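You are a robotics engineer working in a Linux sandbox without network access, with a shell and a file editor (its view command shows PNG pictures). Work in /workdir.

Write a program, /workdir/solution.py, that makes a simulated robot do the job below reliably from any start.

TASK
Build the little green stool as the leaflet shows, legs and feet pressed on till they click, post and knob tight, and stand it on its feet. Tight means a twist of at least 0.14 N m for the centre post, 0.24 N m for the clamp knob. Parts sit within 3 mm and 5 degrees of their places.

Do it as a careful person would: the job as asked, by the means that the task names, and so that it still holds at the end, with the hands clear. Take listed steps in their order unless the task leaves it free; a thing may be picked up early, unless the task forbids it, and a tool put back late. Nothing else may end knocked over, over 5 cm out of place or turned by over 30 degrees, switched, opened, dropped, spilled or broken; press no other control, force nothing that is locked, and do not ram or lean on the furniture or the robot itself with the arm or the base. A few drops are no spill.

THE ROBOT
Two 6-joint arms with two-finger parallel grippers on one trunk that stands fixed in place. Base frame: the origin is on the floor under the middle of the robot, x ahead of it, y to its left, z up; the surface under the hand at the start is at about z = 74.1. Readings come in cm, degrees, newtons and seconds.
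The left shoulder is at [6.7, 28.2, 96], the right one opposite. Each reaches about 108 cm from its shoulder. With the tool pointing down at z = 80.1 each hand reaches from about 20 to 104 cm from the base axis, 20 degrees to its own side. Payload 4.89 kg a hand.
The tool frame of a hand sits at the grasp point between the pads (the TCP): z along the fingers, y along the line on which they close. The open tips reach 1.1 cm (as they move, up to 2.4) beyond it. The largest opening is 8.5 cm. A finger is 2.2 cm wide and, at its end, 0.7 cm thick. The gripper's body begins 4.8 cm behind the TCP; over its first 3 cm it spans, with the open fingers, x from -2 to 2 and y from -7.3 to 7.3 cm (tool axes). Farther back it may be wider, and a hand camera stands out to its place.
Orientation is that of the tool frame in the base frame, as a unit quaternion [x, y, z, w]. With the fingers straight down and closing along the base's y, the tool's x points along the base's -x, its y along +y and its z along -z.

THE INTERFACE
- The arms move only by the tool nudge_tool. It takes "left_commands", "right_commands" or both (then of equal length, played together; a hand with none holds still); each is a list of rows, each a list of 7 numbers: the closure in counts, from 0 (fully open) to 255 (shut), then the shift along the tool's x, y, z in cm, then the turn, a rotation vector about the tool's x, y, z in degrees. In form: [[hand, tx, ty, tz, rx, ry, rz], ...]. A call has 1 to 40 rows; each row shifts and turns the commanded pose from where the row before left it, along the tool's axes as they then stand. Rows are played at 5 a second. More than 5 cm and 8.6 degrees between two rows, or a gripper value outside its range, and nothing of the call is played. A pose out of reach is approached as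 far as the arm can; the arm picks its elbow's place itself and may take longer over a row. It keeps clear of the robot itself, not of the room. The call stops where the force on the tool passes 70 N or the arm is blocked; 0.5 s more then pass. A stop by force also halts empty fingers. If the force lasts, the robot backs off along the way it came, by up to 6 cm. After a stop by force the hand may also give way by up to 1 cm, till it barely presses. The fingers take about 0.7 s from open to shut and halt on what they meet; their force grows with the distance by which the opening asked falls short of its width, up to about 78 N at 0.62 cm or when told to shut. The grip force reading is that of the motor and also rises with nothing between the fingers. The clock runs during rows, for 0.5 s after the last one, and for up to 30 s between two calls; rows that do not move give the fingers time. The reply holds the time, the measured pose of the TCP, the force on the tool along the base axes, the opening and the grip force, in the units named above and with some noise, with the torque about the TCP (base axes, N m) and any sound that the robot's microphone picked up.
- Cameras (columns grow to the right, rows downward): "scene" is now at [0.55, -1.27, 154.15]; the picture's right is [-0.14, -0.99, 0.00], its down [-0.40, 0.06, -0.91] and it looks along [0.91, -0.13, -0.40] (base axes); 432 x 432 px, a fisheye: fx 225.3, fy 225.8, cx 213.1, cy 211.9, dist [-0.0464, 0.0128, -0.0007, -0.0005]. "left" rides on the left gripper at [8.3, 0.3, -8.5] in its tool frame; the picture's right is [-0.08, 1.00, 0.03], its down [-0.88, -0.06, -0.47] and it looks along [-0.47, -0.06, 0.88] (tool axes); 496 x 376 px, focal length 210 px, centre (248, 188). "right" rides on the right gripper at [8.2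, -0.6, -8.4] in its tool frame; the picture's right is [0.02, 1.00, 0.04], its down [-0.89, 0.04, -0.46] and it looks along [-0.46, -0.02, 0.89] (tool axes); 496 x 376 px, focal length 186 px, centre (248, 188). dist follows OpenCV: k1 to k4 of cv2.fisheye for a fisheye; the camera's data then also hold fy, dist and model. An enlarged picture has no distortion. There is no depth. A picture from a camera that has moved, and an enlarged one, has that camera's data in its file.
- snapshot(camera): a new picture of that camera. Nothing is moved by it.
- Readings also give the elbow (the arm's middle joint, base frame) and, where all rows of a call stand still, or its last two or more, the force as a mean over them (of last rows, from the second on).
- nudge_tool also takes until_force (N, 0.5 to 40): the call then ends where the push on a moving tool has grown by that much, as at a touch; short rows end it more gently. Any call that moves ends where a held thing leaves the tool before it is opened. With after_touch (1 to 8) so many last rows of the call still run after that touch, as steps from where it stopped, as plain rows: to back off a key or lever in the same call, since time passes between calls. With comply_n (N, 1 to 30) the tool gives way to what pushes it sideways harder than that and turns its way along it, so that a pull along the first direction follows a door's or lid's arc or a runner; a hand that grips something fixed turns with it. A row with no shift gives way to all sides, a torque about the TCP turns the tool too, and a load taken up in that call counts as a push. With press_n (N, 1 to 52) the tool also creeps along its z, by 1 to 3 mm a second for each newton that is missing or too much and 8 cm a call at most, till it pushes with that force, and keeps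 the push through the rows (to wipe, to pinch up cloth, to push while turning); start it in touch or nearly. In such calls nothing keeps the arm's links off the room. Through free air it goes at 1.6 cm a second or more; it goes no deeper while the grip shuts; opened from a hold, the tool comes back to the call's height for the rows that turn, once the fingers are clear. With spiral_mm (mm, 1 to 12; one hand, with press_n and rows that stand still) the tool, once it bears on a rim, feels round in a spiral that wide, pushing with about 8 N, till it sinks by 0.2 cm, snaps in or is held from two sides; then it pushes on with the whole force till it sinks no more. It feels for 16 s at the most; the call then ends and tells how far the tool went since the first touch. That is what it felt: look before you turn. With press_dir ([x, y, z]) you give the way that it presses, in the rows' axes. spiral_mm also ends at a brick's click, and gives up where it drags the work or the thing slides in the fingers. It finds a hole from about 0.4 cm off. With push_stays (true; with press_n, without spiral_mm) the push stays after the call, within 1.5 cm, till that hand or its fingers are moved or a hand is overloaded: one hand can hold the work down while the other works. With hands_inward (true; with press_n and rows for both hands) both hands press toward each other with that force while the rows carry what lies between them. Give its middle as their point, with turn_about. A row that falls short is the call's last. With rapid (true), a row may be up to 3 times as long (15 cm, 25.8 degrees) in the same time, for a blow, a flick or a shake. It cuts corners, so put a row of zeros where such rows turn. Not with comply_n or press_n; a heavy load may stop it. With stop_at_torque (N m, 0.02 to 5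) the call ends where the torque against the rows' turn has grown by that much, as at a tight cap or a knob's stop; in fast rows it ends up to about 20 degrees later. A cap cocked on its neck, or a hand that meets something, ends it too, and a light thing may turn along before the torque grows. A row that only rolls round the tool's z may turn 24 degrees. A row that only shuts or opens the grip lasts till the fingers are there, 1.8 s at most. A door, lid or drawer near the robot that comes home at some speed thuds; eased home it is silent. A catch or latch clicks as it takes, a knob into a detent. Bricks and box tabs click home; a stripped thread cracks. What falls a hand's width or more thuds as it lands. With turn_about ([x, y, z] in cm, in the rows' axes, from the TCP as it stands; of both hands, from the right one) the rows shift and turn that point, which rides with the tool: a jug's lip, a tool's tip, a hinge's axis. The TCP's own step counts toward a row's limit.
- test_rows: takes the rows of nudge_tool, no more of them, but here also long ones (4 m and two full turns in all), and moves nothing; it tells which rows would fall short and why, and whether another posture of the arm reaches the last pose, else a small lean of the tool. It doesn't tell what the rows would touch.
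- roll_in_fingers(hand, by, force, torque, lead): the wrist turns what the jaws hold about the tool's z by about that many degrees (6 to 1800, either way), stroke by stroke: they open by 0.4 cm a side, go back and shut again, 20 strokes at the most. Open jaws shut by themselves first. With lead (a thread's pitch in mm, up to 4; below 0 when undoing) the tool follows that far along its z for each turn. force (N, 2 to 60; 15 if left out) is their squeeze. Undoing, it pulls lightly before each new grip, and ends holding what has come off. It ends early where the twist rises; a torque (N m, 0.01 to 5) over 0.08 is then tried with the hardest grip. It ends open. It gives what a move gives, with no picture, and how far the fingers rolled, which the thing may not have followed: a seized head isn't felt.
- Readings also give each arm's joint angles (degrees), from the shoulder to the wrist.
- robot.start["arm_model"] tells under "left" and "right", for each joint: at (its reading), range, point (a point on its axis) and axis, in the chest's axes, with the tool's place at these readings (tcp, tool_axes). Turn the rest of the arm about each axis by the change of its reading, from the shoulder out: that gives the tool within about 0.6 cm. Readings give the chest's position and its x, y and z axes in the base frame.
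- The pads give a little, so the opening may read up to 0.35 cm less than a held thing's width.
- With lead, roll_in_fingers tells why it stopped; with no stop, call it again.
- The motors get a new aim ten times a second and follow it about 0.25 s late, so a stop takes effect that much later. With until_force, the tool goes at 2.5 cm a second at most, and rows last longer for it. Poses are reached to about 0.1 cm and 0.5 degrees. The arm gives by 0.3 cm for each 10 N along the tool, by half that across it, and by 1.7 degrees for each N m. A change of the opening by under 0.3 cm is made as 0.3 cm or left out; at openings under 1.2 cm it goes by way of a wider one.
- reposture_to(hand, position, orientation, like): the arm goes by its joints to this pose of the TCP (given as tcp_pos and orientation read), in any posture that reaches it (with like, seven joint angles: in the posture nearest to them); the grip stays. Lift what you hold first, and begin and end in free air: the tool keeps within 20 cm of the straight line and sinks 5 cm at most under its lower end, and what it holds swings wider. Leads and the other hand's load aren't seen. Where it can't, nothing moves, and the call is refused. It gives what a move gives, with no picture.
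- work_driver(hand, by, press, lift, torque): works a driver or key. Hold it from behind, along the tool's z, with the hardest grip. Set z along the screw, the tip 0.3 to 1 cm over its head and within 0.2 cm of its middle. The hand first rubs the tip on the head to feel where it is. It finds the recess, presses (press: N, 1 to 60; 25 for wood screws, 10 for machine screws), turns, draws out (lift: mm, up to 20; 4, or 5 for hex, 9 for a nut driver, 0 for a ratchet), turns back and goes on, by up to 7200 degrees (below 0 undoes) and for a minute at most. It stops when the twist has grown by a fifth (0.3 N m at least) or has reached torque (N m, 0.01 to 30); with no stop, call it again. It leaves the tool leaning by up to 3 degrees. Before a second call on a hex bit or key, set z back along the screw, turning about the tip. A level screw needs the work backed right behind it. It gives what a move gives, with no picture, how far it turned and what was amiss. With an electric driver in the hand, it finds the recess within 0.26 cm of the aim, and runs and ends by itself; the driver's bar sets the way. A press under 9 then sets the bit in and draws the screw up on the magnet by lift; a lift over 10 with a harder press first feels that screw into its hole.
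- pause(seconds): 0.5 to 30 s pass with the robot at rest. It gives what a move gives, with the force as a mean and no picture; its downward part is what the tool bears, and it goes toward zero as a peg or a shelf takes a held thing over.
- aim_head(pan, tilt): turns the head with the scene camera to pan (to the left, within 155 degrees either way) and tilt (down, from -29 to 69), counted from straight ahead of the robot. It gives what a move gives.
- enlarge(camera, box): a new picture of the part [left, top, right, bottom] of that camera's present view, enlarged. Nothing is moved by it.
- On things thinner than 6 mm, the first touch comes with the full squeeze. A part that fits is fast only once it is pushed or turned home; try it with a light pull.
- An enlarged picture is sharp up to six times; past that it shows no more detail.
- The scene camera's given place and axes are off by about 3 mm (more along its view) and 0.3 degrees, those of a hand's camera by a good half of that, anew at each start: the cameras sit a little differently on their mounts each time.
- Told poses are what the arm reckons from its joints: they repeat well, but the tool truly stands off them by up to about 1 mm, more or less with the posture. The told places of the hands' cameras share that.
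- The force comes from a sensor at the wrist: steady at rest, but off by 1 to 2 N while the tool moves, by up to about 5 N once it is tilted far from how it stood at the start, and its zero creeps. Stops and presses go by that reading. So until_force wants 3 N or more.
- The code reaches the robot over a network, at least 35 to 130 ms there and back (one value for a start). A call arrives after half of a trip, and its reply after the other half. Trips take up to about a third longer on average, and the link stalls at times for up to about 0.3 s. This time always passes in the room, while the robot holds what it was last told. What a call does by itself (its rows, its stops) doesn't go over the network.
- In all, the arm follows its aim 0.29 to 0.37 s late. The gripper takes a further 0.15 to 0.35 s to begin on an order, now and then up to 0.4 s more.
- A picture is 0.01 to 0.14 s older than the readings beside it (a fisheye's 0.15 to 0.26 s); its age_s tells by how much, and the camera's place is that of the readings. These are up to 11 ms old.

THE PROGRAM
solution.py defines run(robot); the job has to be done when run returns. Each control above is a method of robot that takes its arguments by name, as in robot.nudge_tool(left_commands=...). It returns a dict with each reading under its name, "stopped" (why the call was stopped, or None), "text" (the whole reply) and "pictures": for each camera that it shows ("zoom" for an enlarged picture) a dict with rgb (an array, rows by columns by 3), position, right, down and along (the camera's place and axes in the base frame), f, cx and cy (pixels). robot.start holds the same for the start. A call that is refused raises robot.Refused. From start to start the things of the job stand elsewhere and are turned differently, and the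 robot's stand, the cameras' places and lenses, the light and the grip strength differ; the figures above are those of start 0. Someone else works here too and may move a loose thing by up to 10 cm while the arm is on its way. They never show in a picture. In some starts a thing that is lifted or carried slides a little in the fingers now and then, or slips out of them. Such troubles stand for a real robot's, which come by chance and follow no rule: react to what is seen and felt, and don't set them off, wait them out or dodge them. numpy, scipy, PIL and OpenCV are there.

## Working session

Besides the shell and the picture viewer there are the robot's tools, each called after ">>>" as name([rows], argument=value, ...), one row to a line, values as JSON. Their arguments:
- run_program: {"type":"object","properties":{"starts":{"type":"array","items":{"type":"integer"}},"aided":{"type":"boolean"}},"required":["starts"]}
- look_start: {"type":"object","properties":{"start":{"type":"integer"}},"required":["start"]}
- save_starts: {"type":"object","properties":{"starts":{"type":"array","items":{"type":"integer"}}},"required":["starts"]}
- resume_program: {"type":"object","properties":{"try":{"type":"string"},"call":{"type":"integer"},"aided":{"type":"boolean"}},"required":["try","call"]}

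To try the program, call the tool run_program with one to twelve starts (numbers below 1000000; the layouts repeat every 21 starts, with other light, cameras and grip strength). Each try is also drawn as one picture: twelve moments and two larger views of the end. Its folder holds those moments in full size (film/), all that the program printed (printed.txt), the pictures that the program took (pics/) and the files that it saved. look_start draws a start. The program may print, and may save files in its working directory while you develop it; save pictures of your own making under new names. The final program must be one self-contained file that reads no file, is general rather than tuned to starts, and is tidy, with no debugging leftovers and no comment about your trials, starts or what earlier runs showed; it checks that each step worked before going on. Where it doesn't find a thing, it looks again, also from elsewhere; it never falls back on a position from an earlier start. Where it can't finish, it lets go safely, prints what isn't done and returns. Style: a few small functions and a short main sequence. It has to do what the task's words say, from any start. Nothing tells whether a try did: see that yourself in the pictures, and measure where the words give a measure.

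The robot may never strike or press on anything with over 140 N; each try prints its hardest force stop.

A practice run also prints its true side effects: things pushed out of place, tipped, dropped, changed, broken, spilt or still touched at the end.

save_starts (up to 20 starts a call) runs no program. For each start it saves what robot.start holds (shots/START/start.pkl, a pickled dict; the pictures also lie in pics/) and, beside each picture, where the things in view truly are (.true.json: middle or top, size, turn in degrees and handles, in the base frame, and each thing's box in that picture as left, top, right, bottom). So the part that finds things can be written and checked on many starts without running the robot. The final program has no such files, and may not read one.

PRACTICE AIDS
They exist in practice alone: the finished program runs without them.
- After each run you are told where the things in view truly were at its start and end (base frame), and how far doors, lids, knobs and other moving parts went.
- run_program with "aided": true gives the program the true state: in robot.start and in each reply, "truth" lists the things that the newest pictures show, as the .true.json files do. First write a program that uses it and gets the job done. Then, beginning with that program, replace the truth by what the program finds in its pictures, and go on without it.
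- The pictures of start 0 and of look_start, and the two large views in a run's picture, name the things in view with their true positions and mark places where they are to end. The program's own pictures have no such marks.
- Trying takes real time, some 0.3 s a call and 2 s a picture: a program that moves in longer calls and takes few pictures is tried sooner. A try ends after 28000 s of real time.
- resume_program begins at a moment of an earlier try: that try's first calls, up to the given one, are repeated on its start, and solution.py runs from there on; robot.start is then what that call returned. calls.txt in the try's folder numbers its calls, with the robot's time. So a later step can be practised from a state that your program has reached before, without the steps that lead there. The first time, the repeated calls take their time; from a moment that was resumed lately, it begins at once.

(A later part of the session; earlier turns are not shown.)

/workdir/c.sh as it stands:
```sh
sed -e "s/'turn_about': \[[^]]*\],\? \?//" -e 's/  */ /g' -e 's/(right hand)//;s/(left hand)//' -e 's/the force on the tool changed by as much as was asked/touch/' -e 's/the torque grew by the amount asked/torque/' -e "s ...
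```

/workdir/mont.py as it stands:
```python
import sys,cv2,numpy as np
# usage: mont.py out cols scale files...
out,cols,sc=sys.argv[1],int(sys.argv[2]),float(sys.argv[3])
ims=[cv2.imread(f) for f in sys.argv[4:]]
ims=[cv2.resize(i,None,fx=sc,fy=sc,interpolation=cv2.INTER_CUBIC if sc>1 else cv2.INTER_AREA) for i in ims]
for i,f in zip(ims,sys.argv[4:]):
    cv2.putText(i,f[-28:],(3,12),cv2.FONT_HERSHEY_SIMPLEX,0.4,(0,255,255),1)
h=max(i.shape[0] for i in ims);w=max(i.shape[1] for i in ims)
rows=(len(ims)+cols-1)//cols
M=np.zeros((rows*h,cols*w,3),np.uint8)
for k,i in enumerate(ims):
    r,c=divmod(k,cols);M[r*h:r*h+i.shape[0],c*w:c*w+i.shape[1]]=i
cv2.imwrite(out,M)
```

>>> run_program(starts=[45,14,40,13,15,16,17,18], aided=true)

```text
start 45: the program ran to its end; ended at 491 s after 268 calls; force stops 0; side effects: ks seat on the floor; ks leg3 on the floor; ks post on the floor; picture: runs/022_start45/film.png
truly, at the start (base frame, cm): stool seat middle [87.1, -12.3, 75.5], turned -43.0 degrees; cross brace middle [90.3, -47.7, 75.7], turned 38.0 degrees; centre post middle [77.9, -2.7, 75.0], turned -43.0 degrees; stool leg middle [84.7, 32.2, 75.2], turned 94.0 degrees; stool leg middle [77.4, 18.1, 76.0], turned -3.0 degrees; stool leg middle [106.2, 12.5, 75.2], turned -154.0 degrees; stool leg middle [91.8, 13.0, 81.6], turned 3.0 degrees; clamp knob middle [70.6, 21.6, 75.4], turned -114.0 degrees; rubber foot middle [75.0, -31.8, 75.6], turned 76.0 degrees; rubber foot middle [67.4, -46.1, 75.6], turned 119.0 degrees; rubber foot middle [75.8, -39.1, 75.6], turned -105.0 degrees; rubber foot middle [69.0, -35.4, 75.6], turned -78.0 degrees; stool brace insert middle [81.7, -39.8, 74.4], turned -107.0 degrees; stool leg insert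 middle [82.8, 17.1, 75.2], turned -85.0 degrees
truly, at the end (base frame, cm): stool seat middle [30.0, 7.9, 7.2], turned 49.0 degrees; cross brace middle [90.3, -47.7, 75.7], turned 38.0 degrees; stool leg middle [84.7, 32.2, 75.2], turned 94.0 degrees; stool leg middle [77.4, 18.1, 76.0], turned -3.0 degrees; stool leg middle [106.2, 12.5, 75.2], turned -154.0 degrees; stool leg middle [27.7, -3.7, 7.3], turned -135.0 degrees; clamp knob middle [70.6, 21.6, 75.4], turned -114.0 degrees; rubber foot middle [75.0, -31.8, 75.6], turned 76.0 degrees; rubber foot middle [67.4, -46.1, 75.6], turned 119.0 degrees; rubber foot middle [75.8, -39.1, 75.6], turned -105.0 degrees; rubber foot middle [69.0, -35.4, 75.6], turned -78.0 degrees
Mishap: the fingers met something beside the post.
Mishap: the leg slipped out of the left hand.
Mishap: the seat is no longer where it was seen.
Mishap: the seat is not to be seen.
Mishap: the seat is not to be seen.
Mishap: the seat is no longer where it was seen.
Mishap: the seat is no longer where it was seen.
Mishap: the seat is no longer where it was seen.
Mishap: the seat is no longer where it was seen.
Mishap: the seat is not to be seen.
Not done: fit a leg, fit a leg, fit a leg, fit a leg, fit a brace, fit a knob, tighten the knob, fit a foot, fit a foot, fit a foot, fit a foot, stand the stool on its feet.

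start 14: the program ran to its end; ended at 822 s after 481 calls; force stops 0; side effects: none; picture: runs/022_start14/film.png
truly, at the start (base frame, cm): stool seat middle [87.5, 9.3, 76.2], turned -126.0 degrees; cross brace middle [86.7, -23.4, 76.2], turned 94.0 degrees; centre post middle [64.1, 44.4, 76.4], turned 180.0 degrees; stool leg middle [75.0, 28.1, 76.2], turned -144.0 degrees; stool leg middle [83.0, 51.4, 82.1], turned -48.0 degrees; stool leg middle [97.9, 42.0, 75.9], turned -43.0 degrees; stool leg middle [91.7, 54.2, 75.9], turned 117.0 degrees; clamp knob middle [74.5, -8.7, 76.1], turned 56.0 degrees; rubber foot middle [74.3, -28.5, 76.3], turned 5.0 degrees; rubber foot middle [73.8, -20.7, 76.3], turned -113.0 degrees; rubber foot middle [72.9, -14.4, 76.3], turned -162.0 degrees; rubber foot middle [67.3, 30.3, 76.2], turned 93.0 degrees; stool leg insert middle [77.7, 40.5, 75.9], turned -81.0 degrees; stool brace insert middle [83.4, -19.1, 75.1], turned -94.0 degrees
truly, at the end (base frame, cm): stool seat middle [72.9, 7.8, 76.2], turned -92.0 degrees; cross brace middle [68.8, 0.4, 82.7], turned 97.0 degrees; centre post middle [72.9, 7.8, 80.6], turned 85.0 degrees; stool leg middle [78.3, -0.6, 81.9], turned -15.0 degrees; stool leg middle [79.0, 15.7, 81.9], turned 54.0 degrees; stool leg middle [67.5, 16.2, 81.9], turned 102.0 degrees; stool leg middle [66.8, -0.2, 81.9], turned -27.0 degrees; clamp knob middle [74.5, -8.7, 76.1], turned 56.0 degrees; rubber foot middle [74.3, -28.5, 76.3], turned 5.0 degrees; rubber foot middle [73.8, -20.7, 76.3], turned -113.0 degrees; rubber foot middle [72.9, -14.4, 76.3], turned -162.0 degrees; rubber foot middle [67.3, 30.3, 76.2], turned 93.0 degrees; desk fan vanes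 middle [45.3, -75.3, 121.9], turned to 0.0 degrees (shut 0.0, open 180.0); desk fan speed dial middle [45.0, -72.5, 100.1], turned to 0.0 degrees (shut 0.0, open 120.0)
truly, parts that move: desk fan vanes turns from 0 (shut) to 180 (open) degrees: 0 at the start, 0 to 0 on the way, 0 at the end; desk fan speed dial turns from 0 (shut) to 120 (open) degrees: 0 at the start, 0 to 0 on the way, 0 at the end
Mishap: the left hand missed the leg.
Mishap: the brace slipped out of the right hand.
Mishap: no brace is to be seen.
Mishap: no brace is to be seen.
Mishap: no brace is to be seen.
Mishap: no brace is to be seen.
Mishap: no brace is to be seen.
Mishap: no brace is to be seen.
Mishap: no brace is to be seen.
Mishap: no brace is to be seen.
Not done: fit a brace, fit a knob, tighten the knob, fit a foot, fit a foot, fit a foot, fit a foot, stand the stool on its feet.

start 40: the program ran to its end; ended at 2063 s after 1057 calls; force stops 16, the hardest at 89 N; side effects: none; picture: runs/022_start40/film.png
truly, at the start (base frame, cm): stool seat middle [87.8, -5.3, 75.9], turned -109.0 degrees; cross brace middle [87.0, -34.5, 75.8], turned -20.0 degrees; centre post middle [75.4, 22.9, 76.1], turned -52.0 degrees; stool leg middle [85.9, 30.2, 82.2], turned 153.0 degrees; stool leg middle [84.0, 35.8, 76.4], turned -177.0 degrees; stool leg middle [105.8, 25.2, 75.6], turned -106.0 degrees; stool leg middle [102.7, 32.6, 81.4], turned -146.0 degrees; clamp knob middle [89.1, 14.6, 75.7], turned 178.0 degrees; rubber foot middle [73.3, -24.9, 75.9], turned 84.0 degrees; rubber foot middle [67.1, -41.1, 75.9], turned 74.0 degrees; rubber foot middle [72.0, -30.1, 75.9], turned 117.0 degrees; rubber foot middle [70.2, -34.9, 75.9], turned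 66.0 degrees; stool brace insert middle [80.5, -36.2, 74.7], turned -104.0 degrees; stool leg insert middle [85.5, 25.3, 75.6], turned -89.0 degrees
truly, at the end (base frame, cm): stool seat middle [86.7, -3.7, 88.2], turned -161.0 degrees; cross brace middle [86.6, -3.8, 80.5], turned 19.0 degrees; stool leg middle [76.4, -0.8, 82.1], turned 105.0 degrees; stool leg middle [80.5, -12.4, 82.1], turned 127.0 degrees; stool leg middle [92.8, 4.9, 82.1], turned -150.0 degrees; rubber foot middle [92.8, 4.9, 75.1], turned -60.0 degrees; rubber foot middle [76.5, -0.8, 75.1], turned 119.0 degrees; rubber foot middle [80.5, -12.4, 75.1], turned 17.0 degrees
Mishap: the seat is no longer where it was seen.
Mishap: there is no way to hand the leg over.
Mishap: the right hand did not get to its place.
Mishap: the right hand did not get to its place.
Mishap: the right hand did not get to its place.
Mishap: the right hand did not get to its place.
Mishap: the right hand did not get to its place.
Mishap: the right hand did not get to its place.
Mishap: the right hand did not get to its place.
Mishap: the right hand did not get to its place.
Mishap: the right hand did not get to its place.
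Mishap: the right hand did not get to its place.
Mishap: the right hand did not get to its place.
Mishap: the right hand did not get to its place.
Mishap: the right hand did not get to its place.
Mishap: the right hand did not get to its place.
Mishap: the right hand did not get to its place.
The stool is built and stands on its feet.

start 13: the program ran to its end; ended at 1027 s after 541 calls; force stops 0; side effects: none; picture: runs/022_start13/film.png
truly, at the start (base frame, cm): stool seat middle [87.5, -1.7, 75.1], turned -80.0 degrees; cross brace middle [94.7, -43.3, 75.2], turned 121.0 degrees; centre post middle [64.5, 30.5, 75.4], turned -19.0 degrees; stool leg middle [68.9, 38.2, 75.2], turned 36.0 degrees; stool leg middle [85.9, 13.0, 74.8], turned -89.0 degrees; stool leg middle [96.6, 24.7, 74.8], turned 100.0 degrees; stool leg middle [85.9, 22.1, 81.3], turned -61.0 degrees; clamp knob middle [69.4, 21.3, 75.0], turned 135.0 degrees; rubber foot middle [69.1, -26.4, 75.2], turned 145.0 degrees; rubber foot middle [77.4, -41.9, 75.2], turned 120.0 degrees; rubber foot middle [80.1, -29.5, 75.2], turned -5.0 degrees; rubber foot middle [71.9, -36.3, 75.2], turned -171.0 degrees; stool leg insert middle [76.9, 26.5, 74.8], turned -87.0 degrees; stool brace insert middle [85.6, -33.9, 74.0], turned -74.0 degrees
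truly, at the end (base frame, cm): stool seat middle [79.1, -1.8, 87.2], turned -23.0 degrees; cross brace middle [79.1, -1.7, 79.7], turned -23.0 degrees; stool leg middle [84.5, -10.7, 81.3], turned -41.0 degrees; stool leg middle [89.3, 0.3, 81.3], turned -20.0 degrees; stool leg middle [73.6, 7.2, 81.3], turned -45.0 degrees; stool leg middle [68.8, -3.9, 81.3], turned -127.0 degrees; rubber foot middle [84.5, -10.7, 74.4], turned -153.0 degrees; rubber foot middle [73.6, 7.1, 74.4], turned -63.0 degrees; rubber foot middle [68.8, -3.9, 74.4], turned -98.0 degrees; rubber foot middle [89.3, 0.3, 74.4], turned 62.0 degrees
Mishap: the left hand missed the leg.
The stool is built and stands on its feet.

start 15: the program ran to its end; ended at 1106 s after 588 calls; force stops 1, the hardest at 76 N; side effects: none; picture: runs/022_start15/film.png
truly, at the start (base frame, cm): stool seat middle [85.7, -16.5, 75.5], turned -165.0 degrees; cross brace middle [89.8, -39.9, 75.6], turned -122.0 degrees; centre post middle [81.0, -5.9, 75.0], turned -84.0 degrees; stool leg middle [70.0, 19.6, 76.0], turned -74.0 degrees; stool leg middle [92.2, 33.0, 75.3], turned -103.0 degrees; stool leg middle [98.0, 7.1, 75.3], turned -119.0 degrees; stool leg middle [99.7, 16.5, 80.9], turned 103.0 degrees; clamp knob middle [74.0, -53.2, 75.4], turned -149.0 degrees; rubber foot middle [73.9, 12.3, 75.6], turned -16.0 degrees; rubber foot middle [72.2, -57.7, 75.6], turned -106.0 degrees; rubber foot middle [71.8, -42.2, 75.6], turned -103.0 degrees; rubber foot middle [68.0, -43.8, 75.6], turned 0.0 degrees; stool leg insert middle [80.5, 13.2, 75.3], turned -85.0 degrees; stool brace insert middle [81.1, -46.5, 74.4], turned -86.0 degrees
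truly, at the end (base frame, cm): stool seat middle [85.3, -24.3, 87.4], turned -170.0 degrees; cross brace middle [85.3, -24.2, 80.0], turned -170.0 degrees; stool leg middle [92.5, -17.0, 81.5], turned 12.0 degrees; stool leg middle [76.0, -19.9, 81.5], turned 30.0 degrees; stool leg middle [78.1, -31.5, 81.5], turned -122.0 degrees; rubber foot middle [78.1, -31.5, 74.8], turned -53.0 degrees; rubber foot middle [76.0, -19.9, 74.8], turned -124.0 degrees; rubber foot middle [92.5, -17.0, 74.8], turned 116.0 degrees
Mishap: the post is no longer where it was seen.
Mishap: the leg slipped out of the left hand.
Mishap: the left hand missed the foot.
Mishap: the right hand did not get to its place.
The stool is built and stands on its feet.

start 16: the program ran to its end; ended at 1004 s after 535 calls; force stops 0; side effects: none; picture: runs/022_start16/film.png
truly, at the start (base frame, cm): stool seat middle [83.5, -4.9, 75.1], turned 86.0 degrees; cross brace middle [84.2, -43.9, 75.2], turned 172.0 degrees; centre post middle [77.6, 20.0, 75.3], turned 48.0 degrees; stool leg middle [74.4, 22.7, 75.6], turned 54.0 degrees; stool leg middle [76.3, 31.0, 75.6], turned 24.0 degrees; stool leg middle [100.4, 34.9, 74.8], turned -4.0 degrees; stool leg middle [101.3, 24.0, 74.8], turned -96.0 degrees; clamp knob middle [68.2, 23.8, 74.2], turned -22.0 degrees; rubber foot middle [67.3, -29.2, 75.2], turned 12.0 degrees; rubber foot middle [67.7, -47.1, 75.2], turned 93.0 degrees; rubber foot middle [69.4, -36.0, 75.2], turned 65.0 degrees; rubber foot middle [66.7, -39.7, 75.2], turned -133.0 degrees; stool leg insert middle [83.0, 22.5, 74.8], turned -95.0 degrees
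truly, at the end (base frame, cm): stool seat middle [80.9, -9.3, 86.8], turned 177.0 degrees; cross brace middle [81.0, -9.3, 79.5], turned -3.0 degrees; stool leg middle [88.8, -15.6, 81.0], turned -82.0 degrees; stool leg middle [72.3, -14.6, 81.0], turned 87.0 degrees; stool leg middle [89.5, -4.0, 81.0], turned -78.0 degrees; stool leg middle [73.0, -3.0, 81.0], turned 102.0 degrees; rubber foot middle [88.8, -15.6, 74.4], turned 0.0 degrees; rubber foot middle [89.5, -4.0, 74.4], turned -1.0 degrees; rubber foot middle [73.0, -3.0, 74.4], turned 12.0 degrees; rubber foot middle [72.3, -14.6, 74.4], turned -151.0 degrees
The stool is built and stands on its feet.

start 17: the program ran to its end; ended at 907 s after 497 calls; force stops 0; side effects: none; picture: runs/022_start17/film.png
truly, at the start (base frame, cm): stool seat middle [81.4, -22.6, 76.6], turned 6.0 degrees; cross brace middle [88.7, -65.0, 76.7], turned -155.0 degrees; centre post middle [72.4, 18.6, 76.9], turned 103.0 degrees; stool leg middle [80.4, 13.5, 77.1], turned -9.0 degrees; stool leg middle [75.3, -4.2, 76.9], turned -57.0 degrees; stool leg middle [101.5, 16.2, 76.3], turned 56.0 degrees; stool leg middle [104.0, 5.4, 76.3], turned 21.0 degrees; clamp knob middle [76.1, 7.1, 76.5], turned -60.0 degrees; rubber foot middle [69.3, -42.6, 75.9], turned -106.0 degrees; rubber foot middle [67.8, -59.2, 76.7], turned -88.0 degrees; rubber foot middle [77.0, -49.0, 76.7], turned 171.0 degrees; rubber foot middle [74.0, -53.5, 76.7], turned 127.0 degrees; stool leg insert middle [83.5, 6.1, 76.3], turned -101.0 degrees
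truly, at the end (base frame, cm): stool seat middle [82.1, -23.3, 88.7], turned 12.0 degrees; cross brace middle [82.1, -23.3, 81.2], turned -168.0 degrees; stool leg middle [89.2, -15.6, 82.8], turned 53.0 degrees; stool leg middle [75.1, -31.0, 82.8], turned 54.0 degrees; stool leg middle [72.5, -19.3, 82.8], turned 1.0 degrees; rubber foot middle [89.2, -15.6, 75.9], turned 100.0 degrees; rubber foot middle [75.1, -31.0, 75.9], turned 41.0 degrees; rubber foot middle [72.5, -19.3, 75.9], turned 86.0 degrees
Mishap: the right hand did not get to its place.
The stool is built and stands on its feet.

start 18: the program ran to its end; ended at 1130 s after 607 calls; force stops 0; side effects: none; picture: runs/022_start18/film.png
truly, at the start (base frame, cm): stool seat middle [88.4, -10.0, 76.6], turned -180.0 degrees; cross brace middle [88.2, -39.7, 76.3], turned -166.0 degrees; centre post middle [79.6, 33.6, 76.0], turned 156.0 degrees; stool leg middle [93.2, 37.1, 76.3], turned -96.0 degrees; stool leg middle [74.0, 23.9, 77.1], turned 152.0 degrees; stool leg middle [102.6, 30.9, 76.3], turned -100.0 degrees; stool leg middle [105.4, 16.7, 76.3], turned 55.0 degrees; clamp knob middle [73.0, 14.3, 76.4], turned -94.0 degrees; rubber foot middle [68.0, -26.8, 76.6], turned -160.0 degrees; rubber foot middle [66.7, -47.8, 76.6], turned 147.0 degrees; rubber foot middle [70.6, -33.9, 76.6], turned 94.0 degrees; rubber foot middle [65.5, -38.9, 76.6], turned 149.0 degrees; stool brace insert middle [77.7, -38.4, 75.4], turned -95.0 degrees
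truly, at the end (base frame, cm): stool seat middle [83.9, -8.1, 88.8], turned 0.0 degrees; cross brace middle [83.8, -8.1, 81.2], turned 0.0 degrees; stool leg middle [75.2, -2.0, 82.8], turned -126.0 degrees; stool leg middle [92.5, -14.1, 82.8], turned -87.0 degrees; stool leg middle [92.5, -2.0, 82.8], turned -58.0 degrees; stool leg middle [75.2, -14.2, 82.8], turned 31.0 degrees; clamp knob middle [83.9, -8.1, 79.7], turned 167.0 degrees; rubber foot middle [75.2, -2.0, 75.8], turned -21.0 degrees; rubber foot middle [92.5, -2.0, 75.8], turned 129.0 degrees; rubber foot middle [75.2, -14.2, 75.8], turned 92.0 degrees; rubber foot middle [92.5, -14.1, 75.8], turned -134.0 degrees
Mishap: the fingers met something beside the leg.
Mishap: the left hand missed the leg.
Mishap: the left hand missed the leg.
Mishap: the right hand missed the foot.
The stool is built and stands on its feet.
```

```bash
cd /workdir && cp -r src /tmp/src_v3 && grep -n "==\|PRINT" runs/022_start45/log.txt | head -50
```

```text
65:== mount post real 67
67:== pick post real 67
83:PRINT Mishap: the fingers met something beside the post.
84:== free_hands real 132
106:== mount post real 144
108:== pick post real 144
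125:== hand_over real 176
140:== line_up real 194
164:== tighten post real 231
197:== mount leg real 329
199:== pick seat real 329
212:== set_down real 341
217:== pick leg real 352
234:== line_up real 371
246:PRINT Mishap: the leg slipped out of the left hand.
247:== free_hands real 389
268:== mount leg real 402
269:== pick leg real 402
286:== line_up real 423
293:PRINT Mishap: the seat is no longer where it was seen.
294:== free_hands real 432
301:PRINT Mishap: the seat is not to be seen.
302:== free_hands real 449
309:PRINT Mishap: the seat is not to be seen.
310:== free_hands real 463
311:== set_down real 463
334:== mount leg real 495
336:== pick seat real 496
343:PRINT Mishap: the seat is no longer where it was seen.
344:== free_hands real 508
364:== mount leg real 522
366:== pick seat real 523
373:PRINT Mishap: the seat is no longer where it was seen.
374:== free_hands real 533
394:== mount leg real 547
396:== pick seat real 547
403:PRINT Mishap: the seat is no longer where it was seen.
404:== free_hands real 557
424:== mount leg real 571
426:== pick seat real 571
433:PRINT Mishap: the seat is no longer where it was seen.
434:== free_hands real 581
443:PRINT Mishap: the seat is not to be seen.
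444:== free_hands real 593
446:PRINT Not done: fit a leg, fit a leg, fit a leg, fit a leg, fit a brace, fit a knob, tighten the knob, fit a foot, fit a foot, fit a foot, fit a foot, stand the stool on its feet.
```

View /workdir/runs/022_start45/film.png

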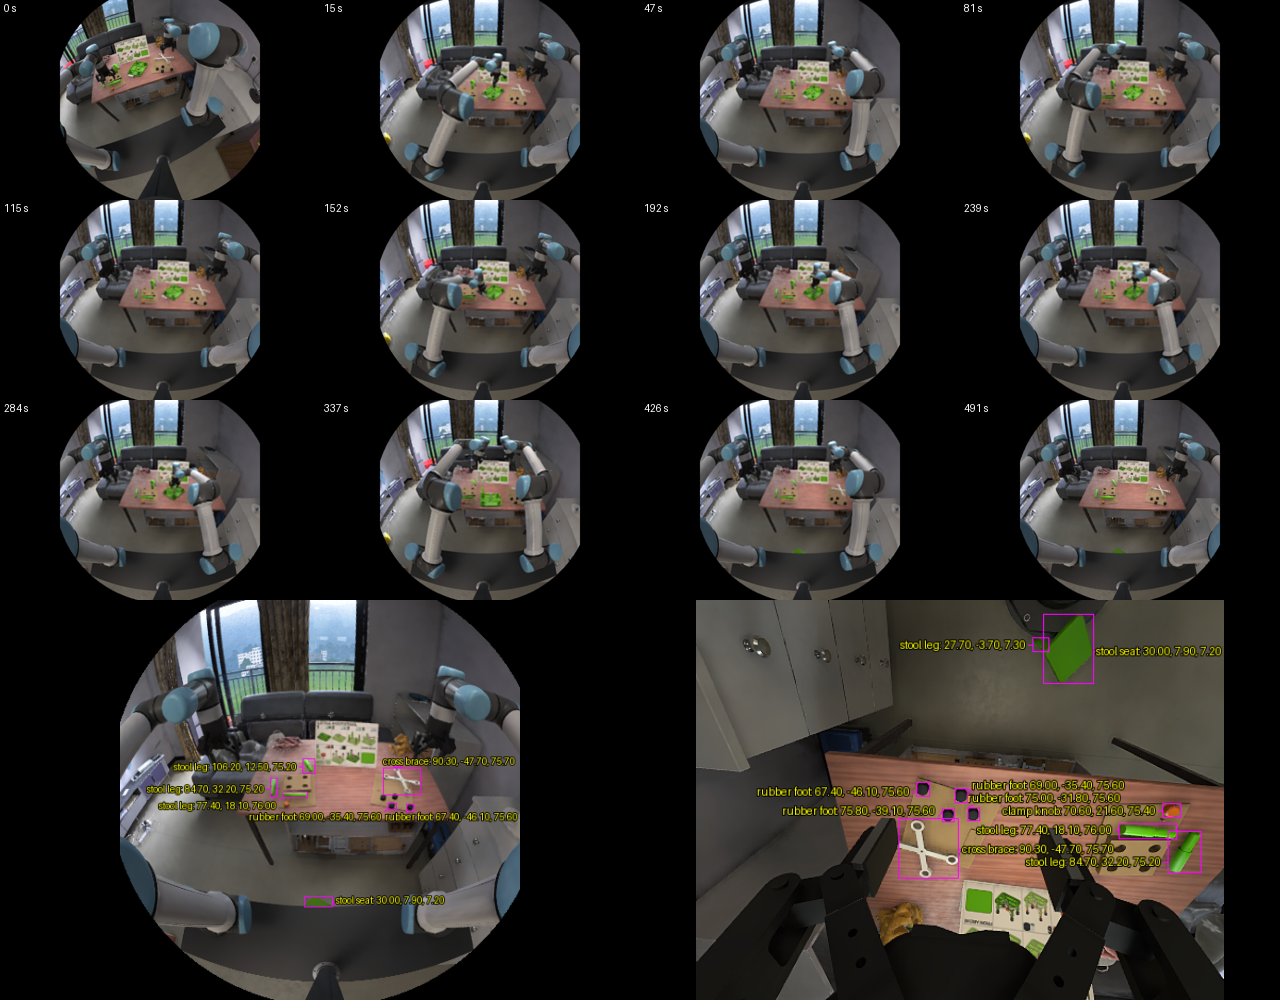

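```bash
cd /workdir && sed -n 228,296p runs/022_start45/log.txt | sh c.sh 230
```

```text
 #154 t311 {until_force: 5} L14 [90.2, 12.85, 88.89] F[-0.1, -0.2, 0.5] Mz0.02 op4.83/0 q7=11
 #155 t312 L1 [90.2, 12.86, 88.9] F[0.4, -0.1, 0.4] Mz0.0 op2.23/30 q7=11
 #156 t314 L5 [90.17, 12.85, 92.88] F[0.4, 0.4, -0.6] Mz-0.02 op2.23/31 q7=11
LOAD leg [91.42 12.9 85.85] ax[-0.01 -0.01 1. ] q0.85 ERR[-0.38 -0.1 0.25] tilt1/1 held [ 0.48 -0.06 14.27] [-0.12 0. -0.99]
== line_up real 371
 #159 t317 L15 [80.0, -1.73, 93.07] F[0.4, -0.3, -0.2] Mz0.01 op2.23/30 q7=113
LOAD leg [80.05 -0.1 85.65] ax[-0. 0.02 1. ] q0.92 ERR[ 0.05 0.1 -0.15] tilt1/1 held [ 0.25 -0.03 14.69] [-0.14 0. -0.99]
SEAT seat [74.02 -8.96 75.57] ax[0. 0. 1.] q0.74 ERR[0.02 0.04 0.07] tilt0/0 yaw-0.1
 #164 t319 L2 [79.98, -2.3, 92.64] F[0.9, -0.6, -0.6] Mz0.02 op2.23/30 q7=114
 #165 t320 L2 [79.98, -2.3, 92.67] F[0.7, -0.5, -0.5] Mz0.01 op2.23/30 q7=114
HOME [80.01 -2.26 88.78]
 #166 t324 {until_force: 5} L17 [79.95, -2.23, 88.71] F[0.6, -0.2, 0.6] Mz0.03 op2.23/30 q7=114 stopped in row 17 : touch
PRINT Mishap: the leg slipped out of the left hand.
== free_hands real 389
 #168 t328 L1 [79.97, -2.21, 86.86] F[0.4, -0.5, 0.3] Mz0.0 op1.79/0 q7=114
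 #169 t329 L4 [79.95, -3.07, 92.85] F[-0.1, -0.3, 0.3] Mz-0.02 op1.79/0 q7=115
 #170 t333 L17 [47.96, 32.97, 119.96] F[0.4, -0.3, -0.4] Mz-0.01 op1.79/0 q7=-6
 #173 t337 L14 [75.15, 10.05, 111.94] F[0.4, -0.9, 0.4] Mz0.03 op8.51/0 q7=-66 R14 [84.5, -29.68, 111.98] F[0.0, -0.6, -0.8] Mz0.05 op8.51/0 q7=-83
SURVEY table 73.77 scale 0.999 
 seat [74.22 -8.07 75.57] ax[0. 0. 1.] q0.69 ERR[0.02 0.03 0.07] tilt0/0 yaw0.5 
 brace [ 90.44 -47.81 75.85] ax[ 0.01 -0. 1. ] q0.85 ERR[ 0.14 -0.11 0.15] tilt1/0 yaw0.4 
 leg [77.52 18.2 75.71] ax[ 0.05 1. -0. ] q0.95 ERR[ 0.12 0.1 -0.29] tilt90/90 
 leg [106.49 12.5 74.75] ax[-0.9 -0.44 -0.01] q0.96 ERR[ 0.29 -0. -0.45] tilt91/90 
 leg [84.81 32.33 74.78] ax[-1. -0.07 -0.02] q0.93 ERR[ 0.11 0.13 -0.42] tilt91/90 
 leg [79.96 0.54 81.37] ax[-0.03 0.01 1. ] q0.85 ERR[ 0.06 0.04 -0.03] tilt2/0 
 knob [70.55 21.6 75.25] ax[ 0.05 -0.01 1. ] q0.97 ERR[-0.05 -0. -0.15] tilt3/0 
 foot [ 67.56 -46.21 75.56] ax[0.02 0.01 1. ] q0.92 ERR[ 0.16 -0.11 -0.04] tilt1/0 
 foot [ 69.03 -35.53 75.48] ax[-0.01 -0. 1. ] q0.84 ERR[ 0.03 -0.13 -0.12] tilt1/0 
 foot [ 75.06 -31.88 75.47] ax[ 0.06 -0.01 1. ] q0.89 ERR[ 0.06 -0.08 -0.13] tilt4/0 
 foot [ 75.89 -39.22 75.51] ax[0.05 0.03 1. ] q0.89 ERR[ 0.09 -0.12 -0.09] tilt4/0
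== mount leg real 402
== pick leg real 402
GRASP left leg [79.84 0.57 86.22] [ 0.03 -0.01 -1. ] w4.8 held [-0. 0. 12.05]
 #176 t344 R14 [48.0, -33.03, 119.98] F[0.4, -0.4, 0.3] Mz0.01 op8.51/0 q7=-6
 #177 t346 L9 [81.49, 6.2, 100.26] F[0.4, -0.1, 0.6] Mz0.01 op6.51/0 q7=-4
 #179 t348 L4 [79.64, 0.61, 93.75] F[0.2, -0.1, 0.0] Mz-0.01 op6.51/0 q7=0
SEEN leg [79.82 0.53 81.32] ax[ 0.02 -0.01 1. ] q0.92 ERR[-0.08 0.03 -0.08] tilt1/0 q2 0.93
GRASP left leg [79.91 0.47 86.18] [-0.02 0.01 -1. ] w4.8 held [ 0. 0. 12.05]
 #181 t349 L2 [80.06, 0.4, 93.68] F[0.1, -0.3, 0.4] Mz0.01 op4.83/0 q7=1
 #182 t350 L3 [79.97, 0.42, 91.61] F[-0.3, -0.3, 0.0] Mz-0.01 op4.83/0 q7=0
 #183 t354 {until_force: 5} L14 [79.9, 0.48, 86.17] F[0.7, 0.1, -0.1] Mz0.0 op4.83/0 q7=0
 #184 t355 L1 [79.91, 0.48, 86.18] F[1.1, 0.3, 0.0] Mz0.0 op2.37/30 q7=0
 #185 t357 L5 [79.87, 0.51, 90.16] F[-0.3, 0.1, -3.1] Mz0.0 op2.37/29 q7=0
LOAD leg [79.83 0.58 85.35] ax[ 0. -0.01 1. ] q0.79 ERR[-0.07 -0.02 -0.05] tilt1/1 held [-0.06 -0. 12.05] [ 0. 0. -1.]
== line_up real 423
 #188 t360 L13 [80.02, 0.58, 90.96] F[0.1, -0.3, -2.8] Mz0.01 op2.37/30 q7=111
LOAD leg [80.07 0.64 86.18] ax[ 0.01 -0.06 1. ] q0.51 ERR[ 0.07 -0.06 0.08] tilt4/2 held [-0.67 -0.08 11.95] [ 0.08 0. -1. ]
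PRINT Mishap: the seat is no longer where it was seen.
== free_hands real 432
 #193 t365 L17 [79.13, 12.53, 108.06] F[0.2, -1.7, -2.3] Mz0.0 op2.37/30 q7=-69
```

```bash
cd /workdir && grep -n "==\|PRINT" runs/022_start14/log.txt | sed -n 1,45p | tr '\n' ';'
```

```text
65:== mount post real 68;67:== pick seat real 68;81:== set_down real 84;86:== pick post real 93;102:== hand_over real 107;117:== line_up real 127;141:== tighten post real 163;169:== mount leg real 235;171:== pick leg real 235;189:== line_up real 254;205:== mount leg real 276;207:== pick leg real 276;223:== hand_over real 290;238:== line_up real 314;255:== mount leg real 343;257:== pick leg real 344;270:PRINT Mishap: the left hand missed the leg.;271:== free_hands real 359;290:== mount leg real 374;292:== pick leg real 374;309:== hand_over real 393;324:== line_up real 422;341:== mount leg real 454;343:== pick leg real 454;360:== hand_over real 476;375:== line_up real 502;393:== mount brace real 562;395:== pick brace real 562;411:== line_up real 579;412:PRINT Mishap: the brace slipped out of the right hand.;413:== free_hands real 584;429:== mount brace real 598;431:== pick brace real 598;471:PRINT Mishap: no brace is to be seen.;472:== free_hands real 632;486:== mount brace real 643;488:== pick brace real 643;528:PRINT Mishap: no brace is to be seen.;529:== free_hands real 673;543:== mount brace real 682;545:== pick brace real 682;585:PRINT Mishap: no brace is to be seen.;586:== free_hands real 712;600:== mount brace real 722;602:== pick brace real 722;
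```

```bash
cd /workdir && sed -n 217,227p runs/022_start45/log.txt | sh c.sh 200; echo; sed -n 403,428p runs/022_start14/log.txt | sh c.sh 200; echo; for s in 13 14 15 18; do grep -B7 "missed" runs/022_start$s/log.txt | grep "SEEN\|GRASP\|until\| [LR]1 " | sh c.sh 170; done
```

```text
== pick leg real 352
GRASP left leg [90.07 12.8 88.91] [ 0.1 0.02 -1. ] w4.8 held [-0. 0. 12.05]
 #147 t300 R14 [47.96, -33.0, 119.98] F[0.2, 0.1, -0.5] Mz0.0 op4.32/0 q7=-6
 #148 t303 L13 [88.72, 18.62, 102.97] F[0.2, -0.3, 0.6] Mz0.0 op6.51/0 q7=7
 #150 t305 L5 [89.34, 12.75, 96.35] F[0.4, 0.3, 0.5] Mz-0.01 op6.51/0 q7=11
SEEN leg [90.77 12.94 84.05] ax[-0.13 -0.02 0.99] q0.42 ERR[-1.03 -0.06 2.45] tilt7/0 q2 0.62
GRASP left leg [90.16 12.85 88.87] [ 0.13 0.02 -0.99] w4.8 held [-0. 0. 12.05]
 #152 t306 L2 [89.22, 12.67, 96.35] F[0.5, 0.7, 0.3] Mz-0.02 op4.83/0 q7=11
 #153 t307 L3 [89.44, 12.79, 94.28] F[0.7, 0.1, 0.2] Mz0.02 op4.83/0 q7=11

 #279 t513 R2 [86.78, -23.01, 85.64] F[-0.1, 1.2, 0.5] Mz0.0 op5.76/0 q7=-90
 #280 t515 R3 [86.68, -23.11, 81.92] F[-0.1, 0.8, 0.3] Mz0.0 op5.76/0 q7=-89
 #281 t518 {until_force: 5} R10 [86.8, -23.2, 78.08] F[-0.8, 0.4, 0.4] Mz0.03 op5.76/0 q7=-90
 #282 t520 R1 [86.8, -23.19, 78.11] F[-0.9, 0.7, 0.8] Mz0.03 op3.79/30 q7=-90
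 #283 t521 R5 [86.79, -23.2, 82.05] F[-0.5, 0.9, -0.8] Mz0.0 op3.79/30 q7=-90
LOAD brace [ 86.79 -23.27 80.28] ax[0.01 0.04 1. ] q0.75 ERR[-0.01 0.03 0.08] tilt2/2 yaw0.3 held [-0.01 -0.01 2.33] [ 0.01 0. -1. ]
== line_up real 579
PRINT Mishap: the brace slipped out of the right hand.
== free_hands real 584
 #287 t526 R1 [72.37, 7.62, 93.24] F[-0.1, 1.0, -0.4] Mz0.02 op3.07/0 q7=-61
 #288 t528 R4 [72.35, 7.62, 99.24] F[-0.6, 0.9, 0.1] Mz-0.01 op3.07/0 q7=-61
 #289 t532 R16 [47.98, -32.92, 119.99] F[-0.4, 1.6, -0.3] Mz0.01 op3.07/0 q7=-6
 #292 t536 L14 [83.54, 26.98, 111.93] F[0.5, 0.7, 1.6] Mz0.05 op8.47/0 q7=-81 R14 [76.26, -12.01, 112.06] F[0.0, 1.5, -0.1] Mz0.03 op8.52/0 q7=-68
SURVEY table 74.43 scale 0.975 
 seat [72.95 7.77 76.15] ax[ 0. -0. 1.] q0.67 ERR[ 0.05 -0.03 -0.05] tilt0/0 yaw-0.5 
 knob [74.75 -8.82 76.61] ax[ 0.56 -0.12 0.82] q0.66 ERR[ 0.25 -0.12 0.51] tilt35/0 
 foot [ 74.33 -28.66 76.09] ax[0.02 0.07 1. ] q0.97 ERR[ 0.03 -0.16 -0.21] tilt4/0 
 foot [ 73.01 -14.52 76.12] ax[-0. 0. 1.] q0.92 ERR[ 0.11 -0.12 -0.18] tilt0/0 
 foot [ 73.82 -20.85 76.12] ax[0.01 0.04 1. ] q0.94 ERR[ 0.02 -0.15 -0.18] tilt3/0 
 foot [67.44 30.35 76.12] ax[ 0.06 -0.03 1. ] q0.86 ERR[ 0.14 0.05 -0.08] tilt4/0

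SEEN leg [96.63 24.84 74.63] ax[-0.17 0.99 -0.01] q0.84 ERR[ 0.03 0.14 -0.17] tilt91/90 q2 0.83
GRASP left leg [96.93 21.93 76.09] [ 0.14 0.01 -0.99] w4.8 held [4.4 0. 1.43]
 #244 t485 {until_force: 5} L10 [96.87, 21.92, 76.12] F[-0.3, -1.5, -0.6] Mz0.03 op4.79/0 q7=104
 #245 t487 L1 [96.87, 21.91, 76.13] F[-0.5, -1.6, -0.5] Mz0.02 op0.0/42 q7=104
SEEN leg [91.8 54.15 75.81] ax[-0.46 0.89 0.02] q0.89 ERR[ 0.1 -0.05 -0.09] tilt89/90 q2 0.90
GRASP left leg [93.93 50.02 76.75] [-0.01 0.01 -1. ] w4.8 held [2.39 0. 1.01]
 #190 t350 {until_force: 5} L10 [93.97, 49.99, 76.78] F[-0.3, 0.1, 0.9] Mz-0.02 op4.75/0 q7=104
 #191 t352 L1 [93.95, 49.98, 76.83] F[-0.1, -0.3, 2.6] Mz0.0 op0.0/25 q7=104
SEEN foot [73.63 12.01 75.58] ax[ 0.03 -0.01 1. ] q0.98 ERR[ 0.03 0.11 -0.02] tilt2/0 q2 0.98
GRASP left foot [73.67 11.99 77.09] [-0.03 0.01 -1. ] w5.2 held [0. 0. 2.61]
 #391 t740 {until_force: 5} L10 [73.68, 12.02, 77.08] F[0.2, 0.1, 0.2] Mz0.01 op5.15/0 q7=13
 #392 t742 L1 [73.7, 12.02, 77.09] F[0.2, -0.1, 0.4] Mz0.0 op2.77/0 q7=13
SEEN leg [105.3 16.69 76.27] ax[0.56 0.83 0.01] q0.87 ERR[-0.1 -0.01 -0.03] tilt89/90 q2 0.87
GRASP left leg [101.78 12.43 77.45] [ 0.52 0.14 -0.84] w7.8 held [2.14 0. 0.13]
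 #230 t424 {until_force: 5} L10 [101.91, 12.4, 77.49] F[0.8, 0.4, 1.0] Mz0.01 op7.81/0 q7=23
 #231 t426 L1 [101.89, 12.39, 77.51] F[-0.2, 1.3, 2.0] Mz0.03 op3.6/30 q7=23
SEEN leg [108.05 15.29 76.34] ax[0.89 0.46 0. ] q0.92 ERR[-0.15 0.09 0.04] tilt90/90 q2 0.91
GRASP left leg [102.91 12.98 77.57] [ 0.53 0.05 -0.85] w6.4 held [2.14 0. 0.13]
 #287 t523 {until_force: 5} L10 [102.99, 12.98, 77.59] F[0.8, 0.7, 1.3] Mz-0.04 op6.45/0 q7=14
 #288 t525 L1 [103.0, 12.96, 77.73] F[0.9, 0.8, 3.6] Mz0.01 op3.41/30 q7=14
SEEN foot [ 70.67 -33.87 76.69] ax[ 0. -0. 1.] q0.98 ERR[0.07 0.03 0.09] tilt0/0 q2 0.99
GRASP right foot [ 70.67 -33.87 78.2 ] [-0. 0. -1.] w5.2 held [0. 0. 2.65]
 #504 t927 {until_force: 5} R10 [70.66, -33.88, 78.2] F[-0.3, 0.7, 0.2] Mz0.05 op5.12/0 q7=95
 #505 t929 R1 [70.66, -33.86, 78.22] F[-0.4, 0.8, 0.3] Mz0.02 op2.91/0 q7=95
```

```bash
cd /workdir && ls runs/022_start14/v02[4-9]*; ls runs/022_start14/pics | tail -8
```

```text
runs/022_start14/v0241_seen.jpg
runs/022_start14/v0248_load.jpg
runs/022_start14/v0253_load.jpg
runs/022_start14/v0260_load.jpg
runs/022_start14/v0264_load.jpg
runs/022_start14/v0266_seat.jpg
runs/022_start14/v0278_seen.jpg
runs/022_start14/v0285_load.jpg
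runs/022_start14/v0294_survey.jpg
526_zoom.json
526_zoom.png
527_zoom.json
527_zoom.png
529_left.json
529_left.png
530_right.json
530_right.png
```

```bash
cd /workdir && for s in 13 14 15 18; do grep -A32 "missed" runs/022_start$s/log.txt | grep "SEEN\|PRINT" | sh c.sh 100; done; python mont.py /tmp/m.png 2 1.2 runs/022_start14/pics/52[679]_*.png runs/022_start14/pics/530_right.png
```

```text
PRINT Mishap: the left hand missed the leg.
SEEN leg [99.4 32.05 74.68] ax[0.19 0.98 0.02] q0.89 ERR[ 0. -0.05 -0.12] tilt89/90 q2 0.91
PRINT Mishap: the left hand missed the leg.
SEEN leg [93.89 60.82 75.96] ax[-0.21 0.98 0. ] q0.95 ERR[ 0.09 -0.08 0.06] tilt90/90 q2 0.96
PRINT Mishap: the left hand missed the foot.
SEEN foot [ 67.85 -43.78 75.81] ax[-0.01 -0.01 1. ] q0.86 ERR[-0.15 0.02 0.21] tilt1/0 q2 0.89
PRINT Mishap: the left hand missed the leg.
SEEN leg [92.96 36.27 76.36] ax[-1. -0.07 -0.01] q0.97 ERR[-0.14 -0.03 0.16] tilt90/90 q2 0.98
PRINT Mishap: the left hand missed the leg.
SEEN leg [108.71 13.33 76.29] ax[0.98 0.22 0.01] q0.92 ERR[-0.09 0.03 0.09] tilt90/90 q2 0.91
PRINT Mishap: the right hand missed the foot.
SEEN foot [ 67.98 -26.77 76.68] ax[ 0. -0. 1.] q0.95 ERR[-0.02 0.03 0.08] tilt0/0 q2 0.98
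```

View /tmp/m.png

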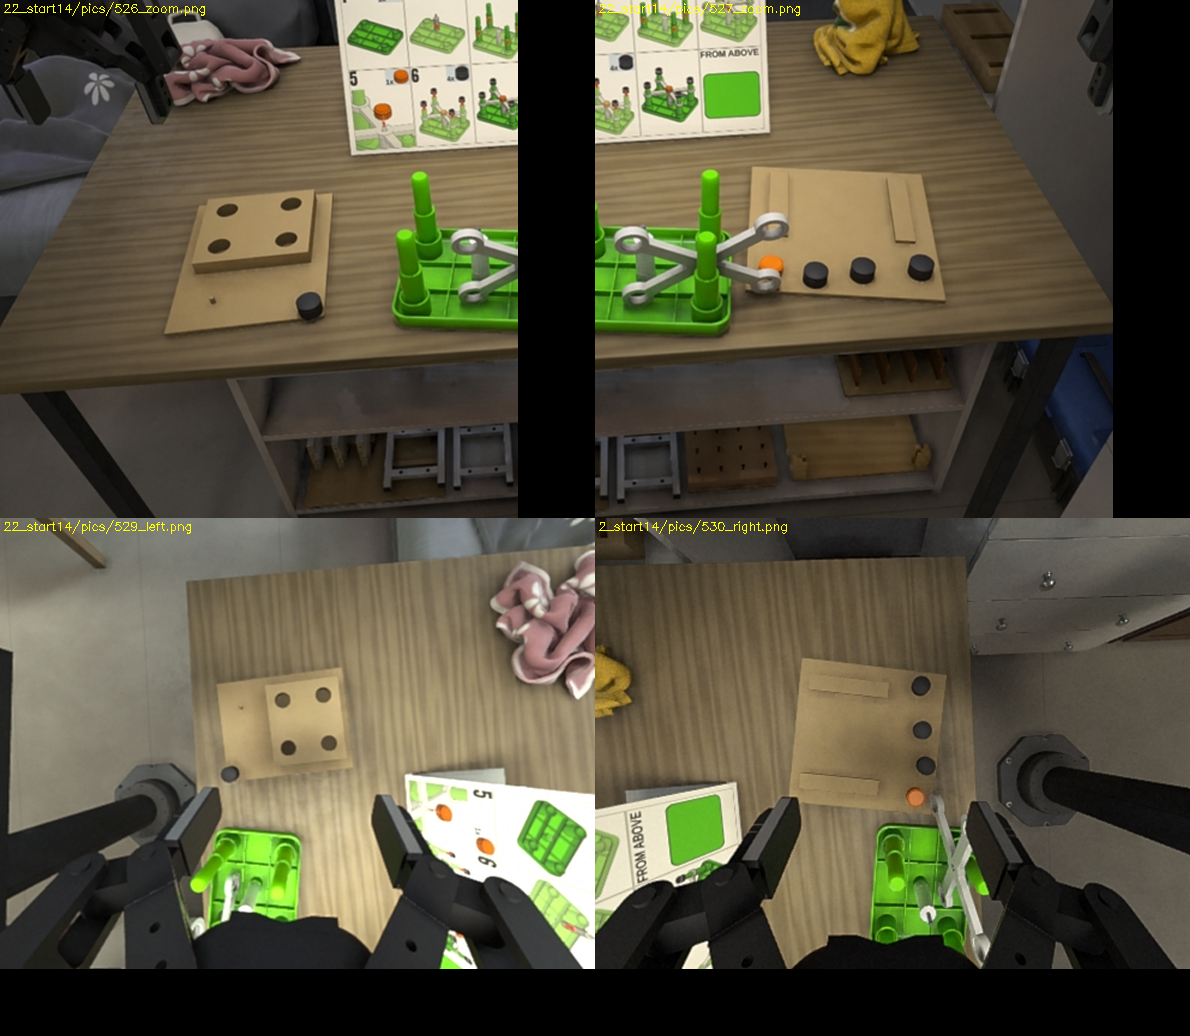

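```bash
cd /workdir && for s in 15 17; do grep -B5 "did not get" runs/022_start$s/log.txt | sh c.sh 260; echo; done; grep -n "==\|PRINT" runs/022_start40/log.txt | sed 's/ real.*//; s/PRINT Mishap: the right hand did not get to its place./XX/; s/== //' | tr '\n' ';'
```

```text
SEAT seat [ 83.05 -22.87 82.72] ax[-0.18 0.98 -0.08] q0.43 ERR[0.15 0.03 0.02] tilt95/96 yaw1.2
 #543 t1005 {until_force: 6} R10 [74.01, -19.73, 89.47] F[0.8, -0.2, 1.2] Mz0.08 op4.85/0 q7=78
 #544 t1007 R1 [74.01, -19.75, 89.48] F[1.4, -0.6, 0.8] Mz-0.12 op3.07/29 q7=78
 #545 t1012 R23 [72.65, -10.89, 89.19] F[-3.4, -2.0, -4.5] Mz0.23 op2.97/26 q7=122 stops so far: 1, the hardest at 76 N stopped in row 23 : the force on the tool passed its limit at 76 N (the readings are from after the stop)
PRINT Mishap: the right hand did not get to its place.

 #371 t702 R2 [67.85, -59.02, 85.92] F[0.2, 0.3, -0.1] Mz0.02 op5.18/0 q7=93
 #372 t703 R3 [67.9, -59.05, 81.99] F[-0.5, 0.7, 0.1] Mz0.0 op5.18/0 q7=92
 #373 t706 {until_force: 5} R10 [67.93, -58.89, 78.22] F[-0.2, 0.9, 0.9] Mz-0.01 op5.18/0 q7=93
 #374 t707 R1 [67.94, -58.94, 78.29] F[0.1, 0.9, 0.9] Mz-0.02 op2.63/48 q7=93
 #375 t708 R5 [67.98, -58.93, 80.27] F[-0.2, 0.2, -0.5] Mz-0.05 op2.99/19 q7=93 stopped in row 3 : the held thing left the tool
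PRINT Mishap: the right hand did not get to its place.

65:mount post;67:pick seat;81:set_down;86:pick post;104:hand_over;119:line_up;128:PRINT Mishap: the seat is no longer where it was seen.;129:free_hands;148:mount post;152:line_up;176:tighten post;199:mount leg;201:pick leg;218:line_up;234:mount leg;236:pick leg;252:line_up;268:mount leg;270:pick leg;286:hand_over;293:PRINT Mishap: there is no way to hand the leg over.;294:free_hands;310:mount leg;314:set_down;320:pick leg;336:hand_over;351:line_up;368:mount leg;370:pick leg;387:set_down;392:pick leg;411:line_up;427:mount brace;429:pick brace;446:line_up;461:mount knob;462:pick knob;479:set_down;484:pick knob;500:line_up;523:tighten knob;577:mount foot;579:pick foot;596:line_up;610:push_top;619:mount foot;621:pick foot;637:line_up;651:push_top;660:mount foot;662:pick foot;678:line_up;692:push_top;701:mount foot;703:pick foot;719:line_up;734:push_top;744:quarter_turn;763:quarter_turn;772:XX;773:free_hands;774:set_down;787:quarter_turn;807:quarter_turn;816:XX;817:free_hands;818:set_down;831:quarter_turn;851:quarter_turn;860:XX;861:free_hands;862:set_down;875:quarter_turn;895:quarter_turn;904:XX;905:free_hands;906:set_down;919:quarter_turn;939:quarter_turn;948:XX;949:free_hands;950:set_down;964:quarter_turn;984:quarter_turn;993:XX;994:free_hands;995:set_down;1009:quarter_turn;1029:quarter_turn;1038:XX;1039:free_hands;1040:set_down;1053:quarter_turn;1073:quarter_turn;1082:XX;1083:free_hands;1084:set_down;1097:quarter_turn;1117:quarter_turn;1126:XX;1127:free_hands;1128:set_down;1142:quarter_turn;1162:quarter_turn;1171:XX;1172:free_hands;1173:set_down;1186:quarter_turn;1206:quarter_turn;1215:XX;1216:free_hands;1217:set_down;1230:quarter_turn;1250:quarter_turn;1259:XX;1260:free_hands;1261:set_down;1274:quarter_turn;1294:quarter_turn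;1303:XX;1304:free_hands;1305:set_down;1318:quarter_turn;1338:quarter_turn;1347:XX;1348:free_hands;1349:set_down;1362:quarter_turn;1382:quarter_turn;1391:XX;1392:free_hands;1393:set_down;1406:quarter_turn;1426:quarter_turn;1446:free_hands;1448:PRINT The stool is built and stands on its feet.;
```

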